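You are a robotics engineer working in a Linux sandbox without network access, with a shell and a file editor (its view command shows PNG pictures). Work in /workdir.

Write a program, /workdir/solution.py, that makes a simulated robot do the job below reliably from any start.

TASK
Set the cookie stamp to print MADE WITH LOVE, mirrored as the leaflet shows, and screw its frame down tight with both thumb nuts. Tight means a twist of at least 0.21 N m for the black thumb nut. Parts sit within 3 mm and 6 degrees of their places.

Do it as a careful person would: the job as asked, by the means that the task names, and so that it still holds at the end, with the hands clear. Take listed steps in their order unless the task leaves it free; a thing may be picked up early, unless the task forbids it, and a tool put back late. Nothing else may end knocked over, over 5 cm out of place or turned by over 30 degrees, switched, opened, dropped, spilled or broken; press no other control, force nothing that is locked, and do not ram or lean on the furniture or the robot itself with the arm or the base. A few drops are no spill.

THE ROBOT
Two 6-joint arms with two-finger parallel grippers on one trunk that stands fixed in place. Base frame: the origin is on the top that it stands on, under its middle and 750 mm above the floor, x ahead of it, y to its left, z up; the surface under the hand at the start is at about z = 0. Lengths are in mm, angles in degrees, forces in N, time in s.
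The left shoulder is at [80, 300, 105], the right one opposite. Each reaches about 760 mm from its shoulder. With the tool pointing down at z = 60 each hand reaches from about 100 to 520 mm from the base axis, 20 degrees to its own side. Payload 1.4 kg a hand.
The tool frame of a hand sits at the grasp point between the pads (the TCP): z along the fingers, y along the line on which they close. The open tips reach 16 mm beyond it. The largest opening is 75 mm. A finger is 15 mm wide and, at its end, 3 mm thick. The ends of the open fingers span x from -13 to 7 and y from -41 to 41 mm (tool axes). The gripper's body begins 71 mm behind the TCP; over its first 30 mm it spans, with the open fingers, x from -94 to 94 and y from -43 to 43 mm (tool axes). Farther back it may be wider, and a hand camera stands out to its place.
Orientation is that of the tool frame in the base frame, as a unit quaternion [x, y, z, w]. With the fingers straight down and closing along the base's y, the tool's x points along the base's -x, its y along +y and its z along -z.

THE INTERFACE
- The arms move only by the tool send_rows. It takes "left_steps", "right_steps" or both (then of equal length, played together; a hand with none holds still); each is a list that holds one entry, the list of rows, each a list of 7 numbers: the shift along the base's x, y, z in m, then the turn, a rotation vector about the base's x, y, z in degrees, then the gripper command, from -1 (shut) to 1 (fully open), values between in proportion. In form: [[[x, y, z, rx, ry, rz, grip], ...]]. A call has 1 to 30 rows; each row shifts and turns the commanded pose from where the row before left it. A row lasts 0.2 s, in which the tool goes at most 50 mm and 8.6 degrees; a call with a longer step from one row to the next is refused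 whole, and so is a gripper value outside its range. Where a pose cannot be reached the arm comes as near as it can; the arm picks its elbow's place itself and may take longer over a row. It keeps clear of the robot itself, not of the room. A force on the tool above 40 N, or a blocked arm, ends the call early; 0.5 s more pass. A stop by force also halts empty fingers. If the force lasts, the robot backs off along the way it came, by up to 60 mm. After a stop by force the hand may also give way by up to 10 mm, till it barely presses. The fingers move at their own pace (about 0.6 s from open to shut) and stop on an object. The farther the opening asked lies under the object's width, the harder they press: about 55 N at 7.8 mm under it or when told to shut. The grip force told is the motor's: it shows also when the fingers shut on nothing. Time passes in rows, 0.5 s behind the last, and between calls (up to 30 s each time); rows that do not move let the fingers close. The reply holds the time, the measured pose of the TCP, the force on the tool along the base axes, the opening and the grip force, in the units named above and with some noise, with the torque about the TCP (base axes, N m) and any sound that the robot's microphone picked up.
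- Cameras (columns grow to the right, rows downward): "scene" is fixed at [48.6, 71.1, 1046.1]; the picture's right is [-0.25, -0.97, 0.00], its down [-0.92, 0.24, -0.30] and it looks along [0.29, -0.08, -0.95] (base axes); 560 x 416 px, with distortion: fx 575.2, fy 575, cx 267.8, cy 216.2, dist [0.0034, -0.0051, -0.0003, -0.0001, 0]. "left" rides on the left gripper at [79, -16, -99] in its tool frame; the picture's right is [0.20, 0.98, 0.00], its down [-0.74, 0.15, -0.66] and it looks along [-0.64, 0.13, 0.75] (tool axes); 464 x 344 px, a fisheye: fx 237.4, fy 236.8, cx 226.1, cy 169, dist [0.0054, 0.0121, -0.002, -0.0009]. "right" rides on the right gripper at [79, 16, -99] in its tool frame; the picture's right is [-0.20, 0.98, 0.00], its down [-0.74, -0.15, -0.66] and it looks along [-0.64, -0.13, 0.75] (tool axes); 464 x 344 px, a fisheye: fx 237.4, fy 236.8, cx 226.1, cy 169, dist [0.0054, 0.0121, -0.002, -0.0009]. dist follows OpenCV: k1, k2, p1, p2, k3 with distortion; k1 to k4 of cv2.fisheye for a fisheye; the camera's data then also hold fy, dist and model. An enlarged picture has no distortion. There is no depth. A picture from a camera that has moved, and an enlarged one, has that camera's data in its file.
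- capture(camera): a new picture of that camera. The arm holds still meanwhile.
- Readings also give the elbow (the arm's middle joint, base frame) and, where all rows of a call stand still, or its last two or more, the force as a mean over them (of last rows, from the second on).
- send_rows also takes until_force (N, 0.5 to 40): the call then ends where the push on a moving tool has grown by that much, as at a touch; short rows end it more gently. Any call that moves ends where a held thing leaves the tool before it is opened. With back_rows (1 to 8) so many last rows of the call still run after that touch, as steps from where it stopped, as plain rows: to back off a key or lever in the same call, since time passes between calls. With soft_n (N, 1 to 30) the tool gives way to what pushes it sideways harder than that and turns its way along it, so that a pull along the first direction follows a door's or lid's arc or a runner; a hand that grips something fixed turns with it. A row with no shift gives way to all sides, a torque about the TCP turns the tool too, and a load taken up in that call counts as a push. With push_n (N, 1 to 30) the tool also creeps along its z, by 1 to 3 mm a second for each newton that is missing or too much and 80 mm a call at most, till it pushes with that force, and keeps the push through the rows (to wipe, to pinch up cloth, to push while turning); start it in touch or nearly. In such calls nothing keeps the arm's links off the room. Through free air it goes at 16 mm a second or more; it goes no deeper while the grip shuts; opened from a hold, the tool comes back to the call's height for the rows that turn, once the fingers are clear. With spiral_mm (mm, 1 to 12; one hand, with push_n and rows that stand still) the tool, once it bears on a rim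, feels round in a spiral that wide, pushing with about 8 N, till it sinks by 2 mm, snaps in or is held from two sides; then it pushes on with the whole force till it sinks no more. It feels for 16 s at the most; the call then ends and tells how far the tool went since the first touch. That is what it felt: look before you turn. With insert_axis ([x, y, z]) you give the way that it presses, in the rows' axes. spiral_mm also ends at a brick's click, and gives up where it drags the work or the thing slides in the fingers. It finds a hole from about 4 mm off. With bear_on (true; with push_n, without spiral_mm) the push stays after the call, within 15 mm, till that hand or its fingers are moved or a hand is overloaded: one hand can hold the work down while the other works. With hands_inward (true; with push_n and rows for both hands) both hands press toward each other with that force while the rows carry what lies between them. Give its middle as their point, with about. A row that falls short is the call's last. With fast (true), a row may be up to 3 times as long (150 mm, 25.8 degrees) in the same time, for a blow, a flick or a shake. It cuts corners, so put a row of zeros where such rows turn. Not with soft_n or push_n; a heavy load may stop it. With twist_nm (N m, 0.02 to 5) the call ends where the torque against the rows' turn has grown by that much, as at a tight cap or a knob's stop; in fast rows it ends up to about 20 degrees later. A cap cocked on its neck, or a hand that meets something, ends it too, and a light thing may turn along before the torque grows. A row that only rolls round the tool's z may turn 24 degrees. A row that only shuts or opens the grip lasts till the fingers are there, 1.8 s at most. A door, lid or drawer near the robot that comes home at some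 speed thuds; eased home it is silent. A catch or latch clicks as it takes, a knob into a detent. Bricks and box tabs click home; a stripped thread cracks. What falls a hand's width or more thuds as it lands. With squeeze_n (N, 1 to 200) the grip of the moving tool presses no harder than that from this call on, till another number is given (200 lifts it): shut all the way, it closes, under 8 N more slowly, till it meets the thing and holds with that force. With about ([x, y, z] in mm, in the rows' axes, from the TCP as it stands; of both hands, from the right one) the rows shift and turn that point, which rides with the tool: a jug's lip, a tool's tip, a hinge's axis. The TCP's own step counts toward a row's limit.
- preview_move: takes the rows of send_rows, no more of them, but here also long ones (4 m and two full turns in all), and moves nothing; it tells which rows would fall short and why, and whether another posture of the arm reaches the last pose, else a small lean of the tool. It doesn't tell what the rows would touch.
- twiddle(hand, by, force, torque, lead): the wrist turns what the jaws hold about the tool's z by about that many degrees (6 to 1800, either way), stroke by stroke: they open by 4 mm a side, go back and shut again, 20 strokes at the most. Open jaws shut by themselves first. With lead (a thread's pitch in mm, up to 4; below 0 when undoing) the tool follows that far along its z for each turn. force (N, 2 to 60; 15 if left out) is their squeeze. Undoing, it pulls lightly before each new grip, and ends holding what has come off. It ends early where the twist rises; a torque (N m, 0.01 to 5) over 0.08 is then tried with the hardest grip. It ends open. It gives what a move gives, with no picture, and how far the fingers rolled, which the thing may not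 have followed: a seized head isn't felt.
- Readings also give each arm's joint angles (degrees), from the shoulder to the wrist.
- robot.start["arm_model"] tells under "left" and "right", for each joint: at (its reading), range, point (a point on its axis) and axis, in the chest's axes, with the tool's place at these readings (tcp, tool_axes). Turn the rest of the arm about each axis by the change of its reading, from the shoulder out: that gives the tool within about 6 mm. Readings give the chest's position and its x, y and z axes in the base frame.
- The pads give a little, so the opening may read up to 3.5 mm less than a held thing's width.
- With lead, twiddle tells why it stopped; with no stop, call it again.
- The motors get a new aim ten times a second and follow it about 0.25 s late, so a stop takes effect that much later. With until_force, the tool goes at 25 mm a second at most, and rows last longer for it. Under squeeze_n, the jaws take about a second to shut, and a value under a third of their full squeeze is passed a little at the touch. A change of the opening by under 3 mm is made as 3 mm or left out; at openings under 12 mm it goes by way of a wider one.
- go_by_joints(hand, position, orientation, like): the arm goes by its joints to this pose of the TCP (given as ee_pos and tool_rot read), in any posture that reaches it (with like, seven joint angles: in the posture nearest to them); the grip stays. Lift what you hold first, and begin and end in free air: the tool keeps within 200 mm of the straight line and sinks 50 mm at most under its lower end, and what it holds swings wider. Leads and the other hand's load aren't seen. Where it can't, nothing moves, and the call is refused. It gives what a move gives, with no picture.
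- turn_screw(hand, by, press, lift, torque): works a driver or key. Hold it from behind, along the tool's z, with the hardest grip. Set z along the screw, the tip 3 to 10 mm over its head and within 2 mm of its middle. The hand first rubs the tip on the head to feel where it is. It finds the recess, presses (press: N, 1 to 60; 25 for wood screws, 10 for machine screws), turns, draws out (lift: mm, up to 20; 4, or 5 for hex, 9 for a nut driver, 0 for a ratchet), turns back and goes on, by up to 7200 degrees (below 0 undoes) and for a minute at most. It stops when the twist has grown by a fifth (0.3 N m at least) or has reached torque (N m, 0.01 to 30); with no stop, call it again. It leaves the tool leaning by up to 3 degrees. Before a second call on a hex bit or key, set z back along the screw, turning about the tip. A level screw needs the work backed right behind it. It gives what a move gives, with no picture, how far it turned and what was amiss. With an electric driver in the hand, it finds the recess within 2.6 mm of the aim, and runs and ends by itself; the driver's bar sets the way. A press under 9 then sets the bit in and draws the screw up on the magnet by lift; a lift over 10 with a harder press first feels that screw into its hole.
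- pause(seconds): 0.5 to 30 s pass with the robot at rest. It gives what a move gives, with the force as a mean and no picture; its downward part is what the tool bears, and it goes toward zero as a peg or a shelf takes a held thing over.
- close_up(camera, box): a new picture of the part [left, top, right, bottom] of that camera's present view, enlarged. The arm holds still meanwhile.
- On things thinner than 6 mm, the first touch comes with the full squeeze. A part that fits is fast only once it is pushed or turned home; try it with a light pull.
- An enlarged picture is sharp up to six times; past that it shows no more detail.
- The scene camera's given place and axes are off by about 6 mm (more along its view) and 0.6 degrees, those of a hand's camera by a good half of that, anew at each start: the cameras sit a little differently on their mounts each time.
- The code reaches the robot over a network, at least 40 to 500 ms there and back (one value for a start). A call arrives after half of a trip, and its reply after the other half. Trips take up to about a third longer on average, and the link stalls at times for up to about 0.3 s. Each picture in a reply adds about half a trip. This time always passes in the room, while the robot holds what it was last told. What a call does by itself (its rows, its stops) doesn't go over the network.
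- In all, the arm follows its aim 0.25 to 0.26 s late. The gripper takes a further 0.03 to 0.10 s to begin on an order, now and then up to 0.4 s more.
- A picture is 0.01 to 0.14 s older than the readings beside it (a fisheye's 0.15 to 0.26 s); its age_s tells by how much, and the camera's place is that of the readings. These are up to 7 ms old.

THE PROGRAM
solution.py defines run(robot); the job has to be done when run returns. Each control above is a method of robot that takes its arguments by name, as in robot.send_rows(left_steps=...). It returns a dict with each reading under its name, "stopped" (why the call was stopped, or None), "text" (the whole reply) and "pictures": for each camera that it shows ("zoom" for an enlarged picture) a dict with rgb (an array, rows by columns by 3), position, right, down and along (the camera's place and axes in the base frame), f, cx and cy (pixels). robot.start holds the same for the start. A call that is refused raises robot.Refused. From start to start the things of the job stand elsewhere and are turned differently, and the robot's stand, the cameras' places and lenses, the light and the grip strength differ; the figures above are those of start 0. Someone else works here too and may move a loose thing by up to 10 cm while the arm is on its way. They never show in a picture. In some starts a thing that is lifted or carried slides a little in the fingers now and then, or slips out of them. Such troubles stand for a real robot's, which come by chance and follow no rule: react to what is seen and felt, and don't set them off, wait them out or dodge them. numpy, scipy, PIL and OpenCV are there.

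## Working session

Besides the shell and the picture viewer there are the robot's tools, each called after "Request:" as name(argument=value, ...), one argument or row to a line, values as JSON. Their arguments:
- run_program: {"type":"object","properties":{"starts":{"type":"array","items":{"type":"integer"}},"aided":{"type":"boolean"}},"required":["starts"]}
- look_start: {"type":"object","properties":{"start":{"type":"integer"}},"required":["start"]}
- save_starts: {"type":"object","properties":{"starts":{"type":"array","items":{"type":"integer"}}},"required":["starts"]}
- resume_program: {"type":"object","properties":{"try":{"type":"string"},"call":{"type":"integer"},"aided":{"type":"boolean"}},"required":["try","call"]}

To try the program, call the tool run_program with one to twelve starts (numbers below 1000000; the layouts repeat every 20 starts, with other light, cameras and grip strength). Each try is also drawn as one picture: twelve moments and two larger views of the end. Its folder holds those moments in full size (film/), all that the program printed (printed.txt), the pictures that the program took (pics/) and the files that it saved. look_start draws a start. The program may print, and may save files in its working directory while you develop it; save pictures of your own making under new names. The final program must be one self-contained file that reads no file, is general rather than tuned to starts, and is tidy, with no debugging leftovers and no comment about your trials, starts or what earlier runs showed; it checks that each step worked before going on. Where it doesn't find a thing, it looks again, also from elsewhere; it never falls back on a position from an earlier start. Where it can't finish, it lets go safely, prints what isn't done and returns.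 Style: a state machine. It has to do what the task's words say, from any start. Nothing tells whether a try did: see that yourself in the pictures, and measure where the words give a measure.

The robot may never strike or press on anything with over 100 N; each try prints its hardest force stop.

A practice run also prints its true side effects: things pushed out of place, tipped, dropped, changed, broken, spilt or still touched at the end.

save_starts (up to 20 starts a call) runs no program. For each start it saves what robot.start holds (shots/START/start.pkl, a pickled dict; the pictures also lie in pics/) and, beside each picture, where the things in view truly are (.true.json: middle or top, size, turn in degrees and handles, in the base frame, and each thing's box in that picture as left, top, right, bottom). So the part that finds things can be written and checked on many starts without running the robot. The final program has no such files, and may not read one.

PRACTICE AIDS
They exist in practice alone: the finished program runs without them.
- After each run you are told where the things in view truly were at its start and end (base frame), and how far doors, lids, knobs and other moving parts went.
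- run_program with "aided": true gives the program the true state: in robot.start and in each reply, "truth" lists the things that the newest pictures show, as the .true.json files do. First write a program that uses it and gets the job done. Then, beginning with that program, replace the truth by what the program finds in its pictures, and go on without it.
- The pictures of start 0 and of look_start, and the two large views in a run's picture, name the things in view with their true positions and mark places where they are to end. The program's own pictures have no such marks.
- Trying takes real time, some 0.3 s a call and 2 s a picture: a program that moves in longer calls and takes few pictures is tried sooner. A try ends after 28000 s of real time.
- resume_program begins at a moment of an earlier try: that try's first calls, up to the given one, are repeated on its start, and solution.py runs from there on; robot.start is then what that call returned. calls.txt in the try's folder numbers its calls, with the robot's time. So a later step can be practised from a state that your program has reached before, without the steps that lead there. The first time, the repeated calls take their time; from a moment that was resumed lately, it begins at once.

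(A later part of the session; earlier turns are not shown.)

```bash
cd /workdir && cat dev/hook.py && cat dev/build.py && wc -l src/*.py
```

```text
# ---- development hooks ----
import pickle,time,os,traceback,builtins
np.set_printoptions(precision=1,suppress=True,linewidth=200)
LOG=open('log.txt','w',buffering=1);T={'t':0,'n':0};VIEWS=[]
def log(*a): builtins.print(f"[{T['t']:.0f}s c{T['n']}]",*a,file=LOG)
def print(*a): log('>>',*a);builtins.print(f"{T['t']:.0f}",*a)
def dump(v): 
    d=dict(v.__dict__);d['rgb']=v.rgb.clip(0,255).astype(np.uint8);return d
def wrapf(owner,name,after):
    g=globals() if owner is None else None
    f=g[name] if g else getattr(owner,name)
    def w(*a,**k):
        r=f(*a,**k);after(r,*a,**k);return r
    if g: g[name]=w
    else: setattr(owner,name,w)
def _call(r,arm,control,*a,**k):
    T['t']=r['time'];T['n']+=1
    extra=[l for l in r['text'].split('\n') if l.strip() and ':' not in l[:24] and 'joints allow' not in l]
    if r['stopped'] or extra or control!='send_rows': log('  call',control,r['stopped'],extra)
wrapf(Arm,'call',_call)
def _look(v,*a,**k): T['n']+=1
wrapf(Arm,'look',_look)
os.makedirs('fits',exist_ok=True);NF=[0]
def _best(f,views,shape,*a,**k):
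    NF[0]+=1;pickle.dump(([dump(v) for v in views],getattr(shape,'name','fingers'),getattr(shape,'foot_label',1),f.pose,a,k),open(f'fits/{NF[0]}.pkl','wb'))
    log(f'    fit#{NF[0]}',getattr(shape,'name','fingers'),f'{f.support:.2f}/{f.count}',f.pose[:3,3],f'yaw {yaw_of(f.pose):.1f} lean {lean_of(f.pose):.1f}')
wrapf(None,'best_fit',_best)
wrapf(None,'find_nut',lambda f,views,*a:_best(f,views,NUT,*a));wrapf(None,'find_toppled_tile',lambda f,views,*a:_best(f,views,TILES[None],*a))
def _re(f,view,shape,place,play,guesses,freedom,pivot=None):
    _best(f,[view],shape,place,play,freedom,pivot);log('      refit moved',difference(place,f.pose))
wrapf(None,'refit',_re)
def _settle(r,arm,goal,rise): log('    settle',arm.side,difference(arm.tool_at(goal),arm.tool),'F',np.array(arm.reply[arm.side+'_wrist_force']))
wrapf(Arm,'settle',_settle)
wrapf(Arm,'grip',lambda r,arm,*a:log('    grip',a,arm.gap,'tool',arm.tool[:3,3],'F',np.array(arm.reply[arm.side+'_wrist_force'])))
wrapf(Workplace,'measure_held',lambda r,p,**k:log('    held vs grasp',difference(np.eye(4),p.held@p.grasp.tool@np.eye(4)) if 0 else np.r_[(p.held-inv(p.grasp.tool))[:3,3],rotation_vector(p.held@p.grasp.tool)]))
def _cal(r,p):
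    for a in p.arms: log(a.side,'offsets',a.offsets,a.tool_offset[:3,3],difference(a.read_mount,a.mount))
    log('block',p.block.pose[:3,3],yaw_of(p.block.pose))
wrapf(None,'calibrate',_cal)
def _sv(r,p,*a): log('things',*[f"{t.shape.name[:8]}{t.middle.round().astype(int).tolist()}{'' if lean_of(t.pose)<5 else round(lean_of(t.pose))}" for t in p.things])
wrapf(None,'survey_fittings',_sv);wrapf(Job,'look_again',lambda r,j:_sv(r,j.place));wrapf(Job,'search_tiles',lambda r,j:_sv(r,j.place))
def _ov(vs,*a): NF[0]+=1;pickle.dump(([dump(v) for v in vs],None,1,None,(),{}),open(f'fits/{NF[0]}.pkl','wb'));log('overviews #',NF[0])
wrapf(None,'overviews',_ov)
wrapf(Planner,'pick',lambda r,p:log('PICK',p.thing.shape.name,p.start[:3,3],'%.0f'%r[0],r[1] and r[1].side,r[2] and (r[2].width,(p.start@r[2].tool)[:3,2].round(2).tolist()),f'cpu {time.process_time():.0f}'))
_sits=Job.sits
def _carry(r,job):
    t,seats=job.errand
    if seats and job.place.on_block(t): log('  RESULT',t.shape.name,min((difference(job.place.block.pose@s,t.pose) for s in seats),key=norm))
wrapf(Job,'carry',_carry)
def _lu(r,place,seat,entry,*a):
    arm=place.arm;G=place.block.pose@shift(0,0,entry)@seat
    log('    lined up',difference(G,arm.tool_at(arm.swung(arm.angles+arm.play,place.held[:3,3],G[2,3]))@place.held))
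wrapf(None,'line_up',_lu)
wrapf(Arm,'touch_down',lambda r,arm,pt,h:log('    touch_down above aim %.1f'%(apply(arm.tool,pt)[2]-h)))
wrapf(Arm,'press',lambda r,arm,pt,h,f,stir:log('    press above aim %.1f'%(r-h),f,stir,*arm.FT))
_ease=Arm.ease
def ease(arm): arm.FT=(arm.reply[arm.side+'_wrist_force'],arm.reply[arm.side+'_ft_torque']);_ease(arm)
Arm.ease=ease
wrapf(Screwing,'let_go',lambda r,s,start:log('  STROKE %.0f'%r,'h %.1f'%s.height,*s.arm.FT,'block %.1f'%yaw_of(s.place.block.pose),s.place.block.pose[:2,3]))
wrapf(Screwing,'stroke',lambda r,s:log('  stroke resisted',r));wrapf(Screwing,'tighten',lambda r,s,w:log('  tighten',w,r))
wrapf(Screwing,'__init__',lambda r,s,*a:log('SCREW',s.arm.side,s.tilt,s.first,s.last))
def save_state(job,tag):
    p=job.place
    pickle.dump(dict(arms=[{k:v for k,v in a.__dict__.items() if k not in('robot','reply','chain')} for a in p.arms],chains=[a.chain.__dict__ for a in p.arms],arm=p.arms.index(p.arm),things=[(t.shape.name,t.pose) for t in p.things]),open(f'state_{tag}.pkl','wb'))
SHAPES={s.name:s for s in[BLOCK,FRAME,NUT,LEAFLET,TRAY,BOARD,*TILES.values()]}
def load_state(robot,fn):
    d=pickle.load(open(fn,'rb'));job=Job.__new__(Job);real=robot.start
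    class R0: start=pickle.load(open('/workdir/shots/0/start.pkl','rb'))
    job.__init__(R0);job.robot=robot;p=job.place
    for a,s,c in zip(p.arms,d['arms'],d['chains']): a.__dict__.update(s);a.robot=robot;a.chain.__dict__.update(c)
    p.arm=p.arms[d['arm']];p.things=[Thing(SHAPES[n],P) for n,P in d['things']];return job
_choose=Job.choose
def _ch(job):
    if not job.place.carried: save_state(job,T['n']);log('STATE',T['n'])
    return _choose(job)
Job.choose=_ch
class Enough(Exception): pass
T0=os.stat('log.txt').st_mtime;CAP=[100*60];Job.MOST_SECONDS=3500
class Tap:
    def __init__(s,robot): s.r=robot;s.start=robot.start;s.Refused=robot.Refused;s.f=open('trace.pkl','wb');s.put('start',{},robot.start)
    def put(s,n,k,r): pickle.dump((n,k,{a:b for a,b in r.items() if a!='pictures'}),s.f);s.f.flush()
    def __getattr__(s,n):
        def w(**k):
            if os.stat('trace.pkl').st_mtime-T0>CAP[0] or os.path.exists('/workdir/STOP') or os.path.exists('STOP'): raise Enough()
            r=getattr(s.r,n)(**k);s.put(n,k,r);return r
        return w
MAIN=[run]
def run(robot):
    try: MAIN[0](Tap(robot))
    except Enough: log('TIME CAP')
    except Exception: log(traceback.format_exc());raise
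    finally: log('END cpu',time.process_time(),'real',os.stat('trace.pkl').st_mtime-T0,'rss',__import__('resource').getrusage(0).ru_maxrss//1024)
import glob,sys
s=''.join(open(f).read() for f in sorted(glob.glob('/workdir/src/*.py')))
for extra in sys.argv[1:]: s+='\n\n'+open('/workdir/dev/'+extra).read()
open('/workdir/solution.py','w').write(s);compile(s,'s','exec');print(s.count('\n'),'lines')
    16 src/00_head.py
    85 src/10_geometry.py
   224 src/20_shapes.py
   268 src/30_vision.py
    59 src/40_kinematics.py
    45 src/45_room.py
   285 src/50_arm.py
    49 src/60_calibration.py
   197 src/65_finding.py
   186 src/70_cell.py
   117 src/75_planning.py
   187 src/80_survey.py
   269 src/85_handling.py
   237 src/90_job.py
  2224 total
```

```bash
cd /workdir && python - <<'E'
s=open('dev/hook.py').read()
s=s.replace("f.pose,a,k),open(f'fits/{NF[0]}.pkl','wb'))","f.pose,tuple(x for x in a if isinstance(x,(np.ndarray,tuple,list,float,int,type(None)))),k),open(f'fits/{NF[0]}.pkl','wb'))")
s=s.replace("CAP=[100*60]","CAP=[float(open('/workdir/dev/cap.txt').read())*60]")
open('dev/hook.py','w').write(s)
E
echo 6 > dev/cap.txt; python dev/build.py hook.py; cat src/00_head.py src/10_geometry.py src/60_calibration.py src/90_job.py
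```

```text
2318 lines
"""Sets the cookie stamp to print MADE WITH LOVE and screws its frame down."""

import contextlib
import copy
import itertools
import math
from collections import Counter
from dataclasses import dataclass
from functools import cache, cached_property, partial

import cv2
import numpy as np
from scipy.optimize import least_squares
from scipy.spatial import ConvexHull
from scipy.spatial.transform import Rotation

# ----------------------------------------------------------------------------------------------
# Poses: 4 x 4 matrices, lengths in mm, angles in degrees
# ----------------------------------------------------------------------------------------------

inv = np.linalg.inv
norm = np.linalg.norm


def pose(rotation, position=(0, 0, 0)):
    out = np.eye(4)
    out[:3, :3] = rotation
    out[:3, 3] = position
    return out


def shift(x, y, z):
    return pose(np.eye(3), (x, y, z))


def turn(rx, ry, rz):
    """The pose that turns by a rotation vector."""
    return pose(cv2.Rodrigues(np.radians(np.array([rx, ry, rz], float)))[0])


def spin(angle):
    return turn(0, 0, angle)


def displacement(six):
    return shift(*six[:3]) @ turn(*six[3:])


def rotation_vector(matrix):
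    return Rotation.from_matrix(matrix[:3, :3]).as_rotvec(degrees=True)


def difference(a, b):
    """Shift and turn that lead from pose a to pose b, in the axes of a."""
    relative = inv(a) @ b
    return np.r_[relative[:3, 3], rotation_vector(relative)]


def apply(matrix, points):
    return np.asarray(points, float) @ matrix[:3, :3].T + matrix[:3, 3]


def wrap(angle, period=360.0):
    return (angle + period / 2) % period - period / 2


def bearing(vector):
    return math.degrees(math.atan2(vector[1], vector[0]))


def heading(angle):
    return np.array([math.cos(math.radians(angle)), math.sin(math.radians(angle)), 0.0])


def yaw_of(matrix):
    return bearing(matrix[:3, 0])


def lean_of(matrix):
    """Angle between the pose's z and the vertical."""
    return math.degrees(math.acos(np.clip(matrix[2, 2], -1, 1)))


def apart(a, b):
    """Level distance between two poses."""
    return norm(a[:2, 3] - b[:2, 3])


def nearest_turn(place, like, symmetry):
    """The same place of a symmetric thing, turned about its z to lie nearest to another pose."""
    return min((place @ spin(angle) for angle in range(0, 360, symmetry)), key=lambda other: -other[:3, 0] @ like[:3, 0])


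def raised(tool, rise):
    """The tool pose moved up, though never along the line on which the fingers close."""
    up = np.array([0, 0, 1]) - tool[2, 1] * tool[:3, 1]
    return shift(*up * rise / up[2]) @ tool


DOWN = turn(0, 180, 0)  # the tool pointing down, its camera toward -x


# ----------------------------------------------------------------------------------------------
# Calibration: the fingertips tell where the camera sits, the block what the joints are off by
# ----------------------------------------------------------------------------------------------

FINGERTIPS = np.array([[7, y, z] for y in (-48, 48) for z in (-8, 26)])


def find_mount(arm, views):
    """Fits the fingers to pictures whose cameras are given in the tool's axes."""
    guesses = [shift(0, y, z) for y in (0, -5, 5) for z in (-3, -10, 4)]
    best = best_fit(views, Fingers(arm.gap), guesses, [10] * 3 + [0.01] * 3, (6, 4, 2, 1, 0.5, 0.5), prior=np.eye(4))
    if best.support > 0.7:
        arm.mount = inv(best.pose) @ arm.read_mount
    return best.support > 0.7


def solve_offsets(sightings, mounts, block):
    """Corrects the arms so that all their sightings agree on one level block, and returns its pose.

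    A sighting is an arm, its angles and the block's pose in the axes of its camera.
    """
    spread = np.r_[[2.5] * 6, [0.35] * 3, [1.5] * 3]
    tip = shift(7, 0, Fingers.TIP)

    def adopt(values):
        for (arm, mount), own in zip(mounts.items(), values[3:].reshape(-1, 12)):
            arm.offsets, arm.tool_offset = own[:6], shift(*own[9:])
            arm.mount = tip @ turn(*own[6:9]) @ inv(tip) @ mount
        return shift(*values[:2], Block.HEIGHT) @ spin(values[2])

    def misfit(values):
        place = adopt(values)
        errors = [difference(place, arm.tool_at(angles) @ arm.mount @ seen) / [0.5, 0.5, 0.5, 0.15, 0.15, 0.15]
                  for arm, angles, seen in sightings]
        return np.r_[np.ravel(errors), (values[3:].reshape(-1, 12) / spread).ravel()]

    start = np.r_[block[:2, 3], yaw_of(block), np.zeros(12 * len(mounts))]
    rough = least_squares(misfit, start, max_nfev=6).x
    return adopt(least_squares(misfit, rough, loss="soft_l1", f_scale=2.0, max_nfev=8).x)


def spread_out(choices, count):
    """So many of these angles, as unlike each other as can be, in the order of their roll."""
    weighted = np.array(choices) * [2, 1, 1, 1, 1.5, 0.6]
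    chosen = [int(np.argmin([abs(sum(angles[1:4]) - 90) + 0.1 * abs(angles[5]) for angles in choices]))]
    while len(chosen) < min(count, len(choices)):
        chosen.append(int(norm(weighted[:, None] - weighted[chosen], axis=2).min(axis=1).argmax()))
    return sorted((choices[i] for i in chosen), key=lambda angles: angles[5])


# ----------------------------------------------------------------------------------------------
# The job as a state machine: each state is a method that returns the next one
# ----------------------------------------------------------------------------------------------

# As the leaflet shows it from above: mirrored, top row first, and an M upside down for the W.
PRINT = "EDAM" "HTIW" "EVOL"
TILE_SEATS = [(letter.replace("W", "M"), shift(x, y, -Block.POCKET_DEPTH) @ spin(180 * (letter == "W")))
              for letter, (x, y) in zip(PRINT, Block.POCKETS)]
FRAME_SEAT = shift(0, 0, Frame.THICKNESS)
NUT_SEATS = [shift(x, 0, Frame.THICKNESS + Nut.HEIGHT) for x in (-Block.STUD_X, Block.STUD_X)]


class Job:
    MOST_SETBACKS, MOST_SURVEYS, MOST_SECONDS = 40, 8, 6000

    def __init__(self, robot):
        self.robot, self.place = robot, Workplace(robot)
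        self.errand = None  # the thing to move, and the seats in the block's axes that would do for it
        self.tight = set()  # the thumb nuts that are screwed down
        self.proofread_done = False
        self.counts = Counter()

    def run(self):
        state = self.calibrate
        while state:
            try:
                state = state()
            except (Mishap, self.robot.Refused) as trouble:
                print(f"Setback: {trouble}.")
                self.counts["setbacks"] += 1
                if self.counts["setbacks"] > self.MOST_SETBACKS:
                    state = self.finish
                else:
                    state = self.choose if isinstance(trouble, Replan) else self.recover

    # What is done so far

    def sits(self, thing, seat, above=0.0):
        """Whether a thing is in that seat, or straight above it by at most so many mm."""
        target = nearest_turn(self.place.block.pose @ seat, thing.pose, thing.shape.SYMMETRY)
        error = difference(target, thing.pose)
        askew = norm(error[3:5]) / 1.5 if thing.shape is NUT else norm(error[3:])
        return thing is not self.place.carried and norm(error[:2]) < 3 and -4 < error[2] < above + 4 and askew < 7

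    def seated_tiles(self):
        return {index: tile for index, (letter, seat) in enumerate(TILE_SEATS)
                for tile in self.place.every(TILES[letter]) if self.sits(tile, seat)}

    def frame_seated(self):
        return any(self.sits(frame, FRAME_SEAT) for frame in self.place.every(FRAME))

    def started_nuts(self):
        return {index: nut for index, seat in enumerate(NUT_SEATS)
                for nut in self.place.every(NUT) if self.sits(nut, seat, above=6)}

    def left_to_do(self):
        if not self.place.block:
            return ["the whole job"]
        seated = self.seated_tiles()
        nuts = sum(nut in self.tight for nut in self.started_nuts().values())
        return ([f"tile {letter} in row {index // 4 + 1}" for index, letter in enumerate(PRINT) if index not in seated]
                + ["the frame"] * (not self.frame_seated()) + ["a thumb nut"] * (2 - nuts))

    # States that lead through the job

    def calibrate(self):
        calibrate(self.place)
        return self.survey

    def survey(self):
        survey_tiles(self.place, 0)
        survey_fittings(self.place, 0)
        return self.choose

    def choose(self):
        if max(arm.reply["time"] for arm in self.place.arms) > self.MOST_SECONDS:
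            return self.finish
        if len(self.seated_tiles()) < len(TILE_SEATS):
            self.proofread_done = False
            return self.choose_tile
        if not self.proofread_done:
            return self.proofread
        if not self.frame_seated():
            return self.choose_frame
        if any(nut not in self.tight for nut in self.started_nuts().values()):
            return self.screw
        return self.choose_nut if len(self.started_nuts()) < len(NUT_SEATS) else self.check

    def choose_tile(self):
        """Takes on a tile of the first row that isn't full, or one that has to be turned or moved first."""
        place, seated = self.place, self.seated_tiles()
        loose = [tile for tile in place.every(Tile) if tile not in seated.values()]
        row = min(index // 4 for index in range(len(TILE_SEATS)) if index not in seated)
        wanted = [TILE_SEATS[index] for index in range(4 * row, 4 * row + 4) if index not in seated]
        errands = [(tile, [seat @ spin(yaw) for yaw in range(0, 360, tile.shape.SYMMETRY)])
                   for letter, seat in wanted for tile in loose if tile.shape.letter == letter]
        in_the_way = [tile for tile in loose if tile.shape.letter in set(PRINT)
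                      and any(0 < apart(tile.pose, other.pose) < 45 for other, _ in errands)]
        errands += [(tile, []) for tile in loose if tile.shape.letter is None or place.on_block(tile)]
        errands.sort(key=lambda errand: not place.on_block(errand[0]))
        return self.take_on(errands + [(tile, []) for tile in in_the_way]) or self.search_tiles

    def proofread(self):
        if not self.frame_seated():
            inspect_block(self.place, list(self.seated_tiles().values()))
        self.proofread_done = True
        return self.choose

    def choose_frame(self):
        errands = [(frame, [FRAME_SEAT, FRAME_SEAT @ spin(180)]) for frame in self.place.every(FRAME)]
        return self.take_on(errands) or self.search_fittings

    def choose_nut(self):
        started = self.started_nuts()
        seats = [seat @ spin(yaw) for index, seat in enumerate(NUT_SEATS) if index not in started
                 for yaw in range(0, 360, 30)]
        errands = [(nut, seats) for nut in self.place.every(NUT) if nut not in started.values()]
        return self.take_on(errands) or self.search_fittings

    def planner(self):
        thing, seats = self.errand
        return Planner(self.place, thing, [self.place.block.pose @ seat for seat in seats])

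    def take_on(self, errands):
        """Picks up the thing of the first errand that can be done."""
        for self.errand in errands:
            cost, arm, grasp = self.planner().pick()
            if cost < NEVER:
                self.counts["fumbles"] = 0
                pick_up(self.place, arm, self.errand[0], grasp)
                return self.carry
        return None

    def carry(self):
        place, planner = self.place, self.planner()
        thing = place.carried
        cost, target = planner.insertion_at(place.arm, place.grasp, place.held)
        if cost == NEVER:
            return self.put_aside
        seat = inv(place.block.pose) @ target
        set_in(place, seat)
        if not self.sits(thing, seat, above=6 * (thing.shape is NUT)):
            raise Mishap(f"the {thing.shape.name} does not sit right")
        print(f"The {thing.shape.name} is on the block.")
        place.tried.clear()
        return self.choose

    def put_aside(self):
        put_down(self.place, self.planner())
        return self.choose

    def screw(self):
        nut = next(nut for nut in self.started_nuts().values() if nut not in self.tight)
        Screwing(self.place, nut).run()
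        self.tight.add(nut)
        print("The thumb nut is tight.")
        return self.choose

    def check(self):
        """The nuts can only be all the way down if the frame and the tiles are, too."""
        inspect_block(self.place, self.place.every(NUT))
        self.tight = {nut for nut in self.tight if any(self.sits(nut, seat) for seat in NUT_SEATS)}
        return self.choose if self.left_to_do() else self.finish

    def finish(self):
        """Lets go of what is still held, takes the hands away and tells how far the job got."""
        for step in (self.put_aside, self.release, *(partial(self.place.park, arm) for arm in self.place.arms)):
            if self.place.carried or step != self.put_aside:
                with contextlib.suppress(Mishap, self.robot.Refused):
                    step()
        left = self.left_to_do()
        print(f"Not done: {', '.join(left)}." if left else "The stamp is set and screwed down.")

    # States that deal with setbacks

    def recover(self):
        place = self.place
        if not place.block:
            return self.calibrate
        if place.carried:
            place.arm.grip(0, place.carried.shape.SQUEEZE)
            if place.arm.gap > 1.2:
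                self.counts["fumbles"] += 1
                return self.refind_block if self.counts["fumbles"] < 2 else self.put_aside if self.counts["fumbles"] < 4 else self.release
            print(f"The {place.carried.shape.name} has slipped out of the fingers.")
            place.forget(place.carried)
            place.take(None, None, None)
        return self.release

    def release(self):
        """Opens the fingers; a thing that is still in them is first brought down to a free spot."""
        place = self.place
        if place.carried:
            set_down_blindly(place, self.planner())
        elif place.arm and place.arm.opening == 0:
            place.arm.grip(Screwing.OPENING)
        return self.look_again

    def refind_block(self):
        self.place.move_block(find_block(self.place, self.place.block.pose))
        return self.carry

    def look_again(self):
        """Looks for what has moved or fallen, where the hand is and on the block."""
        place = self.place
        spot = place.arm.tool[:2, 3]
        place.move_block(find_block(place, place.block.pose))
        views = overviews(place, [spot, place.block.pose[:2, 3]])
        find_frame(place, views, spot)
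        find_tiles(place, views)
        find_nuts(place, views)
        return self.choose

    def search_tiles(self):
        loose = set(self.place.every(Tile)) - set(self.seated_tiles().values())
        for thing in [*loose, self.place.one(TRAY), self.place.one(LEAFLET)]:
            self.place.forget(thing)
        return self.search(survey_tiles)

    def search_fittings(self):
        for thing in self.place.every(BOARD) + self.place.every(FRAME) + self.place.every(NUT):
            if not self.place.on_block(thing):
                self.place.forget(thing)
        return self.search(survey_fittings)

    def search(self, survey):
        self.counts["surveys"] += 1
        if self.counts["surveys"] > self.MOST_SURVEYS:
            return self.finish
        survey(self.place, self.counts["surveys"])
        return self.choose


def run(robot):
    Job(robot).run()
```

Request:
run_program(
  starts=[34],
)

```text
start 34: the program ran to its end; ended at 302 s after 154 calls; force stops 0; side effects: none; picture: runs/020_start34/film.png
truly, at the start (base frame, mm): cookie stamp block middle [255.0, -109.0, 22.0], turned -15.0 degrees; letter m tile middle [248.0, 252.0, 12.0], turned -1.0 degrees; letter a tile middle [295.0, 234.0, 16.0], turned -90.0 degrees; letter d tile middle [394.0, 184.0, 16.0], turned -118.0 degrees; letter e tile middle [258.0, 334.0, 12.0], turned -5.0 degrees; letter m tile middle [274.0, 291.0, 16.0], turned 73.0 degrees; letter i tile middle [474.0, 296.0, 8.0], turned 101.0 degrees; letter t tile middle [403.0, 140.0, 16.0], turned -53.0 degrees; letter h tile middle [242.0, 201.0, 12.0], turned -65.0 degrees; letter l tile middle [358.0, 34.0, 12.0], turned 151.0 degrees; letter o tile middle [346.0, 103.0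, 16.0], turned 102.0 degrees; letter v tile middle [313.0, 36.0, 12.0], turned -146.0 degrees; letter e tile middle [282.0, 100.0, 16.0], turned -85.0 degrees; fluted stamp frame middle [359.0, -365.0, 21.0], turned -81.0 degrees; black thumb nut middle [258.0, -319.0, 18.0], turned -72.0 degrees; black thumb nut middle [232.0, -384.0, 18.0], turned 8.0 degrees
truly, at the end (base frame, mm): cookie stamp block middle [255.0, -109.0, 22.0], turned -15.0 degrees; letter m tile middle [248.0, 252.0, 12.0], turned -1.0 degrees; letter a tile middle [295.0, 234.0, 16.0], turned -90.0 degrees; letter d tile middle [254.0, -73.0, 31.0], turned -16.0 degrees; letter e tile middle [233.0, -68.0, 31.0], turned -16.0 degrees; letter m tile middle [274.0, 291.0, 16.0], turned 73.0 degrees; letter i tile middle [474.0, 296.0, 8.0], turned 101.0 degrees; letter t tile middle [403.0, 140.0, 16.0], turned -53.0 degrees; letter h tile middle [242.0, 201.0, 12.0], turned -65.0 degrees; letter l tile middle [358.0, 34.0, 12.0], turned 151.0 degrees; letter o tile middle [346.0, 103.0, 16.0], turned 102.0 degrees; letter e tile middle [282.0, 100.0, 16.0], turned -85.0 degrees; fluted stamp frame middle [359.0, -365.0, 21.0], turned -81.0 degrees; black thumb nut middle [258.0, -319.0, 18.0], turned -72.0 degrees; black thumb nut middle [232.0, -384.0, 18.0], turned 8.0 degrees; stamp parts board middle [322.0, -371.0, 5.0], turned -81.0 degrees
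260 The tile E is on the block.
```

```bash
cd /workdir && echo 100 > dev/cap.txt && ls STOP 2>/dev/null; df -h /workdir | tail -1; tail -3 runs/020_start34/log.txt
```

```text
/dev/vda        252G   11G   71G  13% /
[302s c154]     fit#61 block 1.00/489 [ 252.5 -103.6   28.2] yaw -13.4 lean 0.5
[302s c154] TIME CAP
[302s c154] END cpu 20.150350662 real 360.45601320266724 rss 199
```

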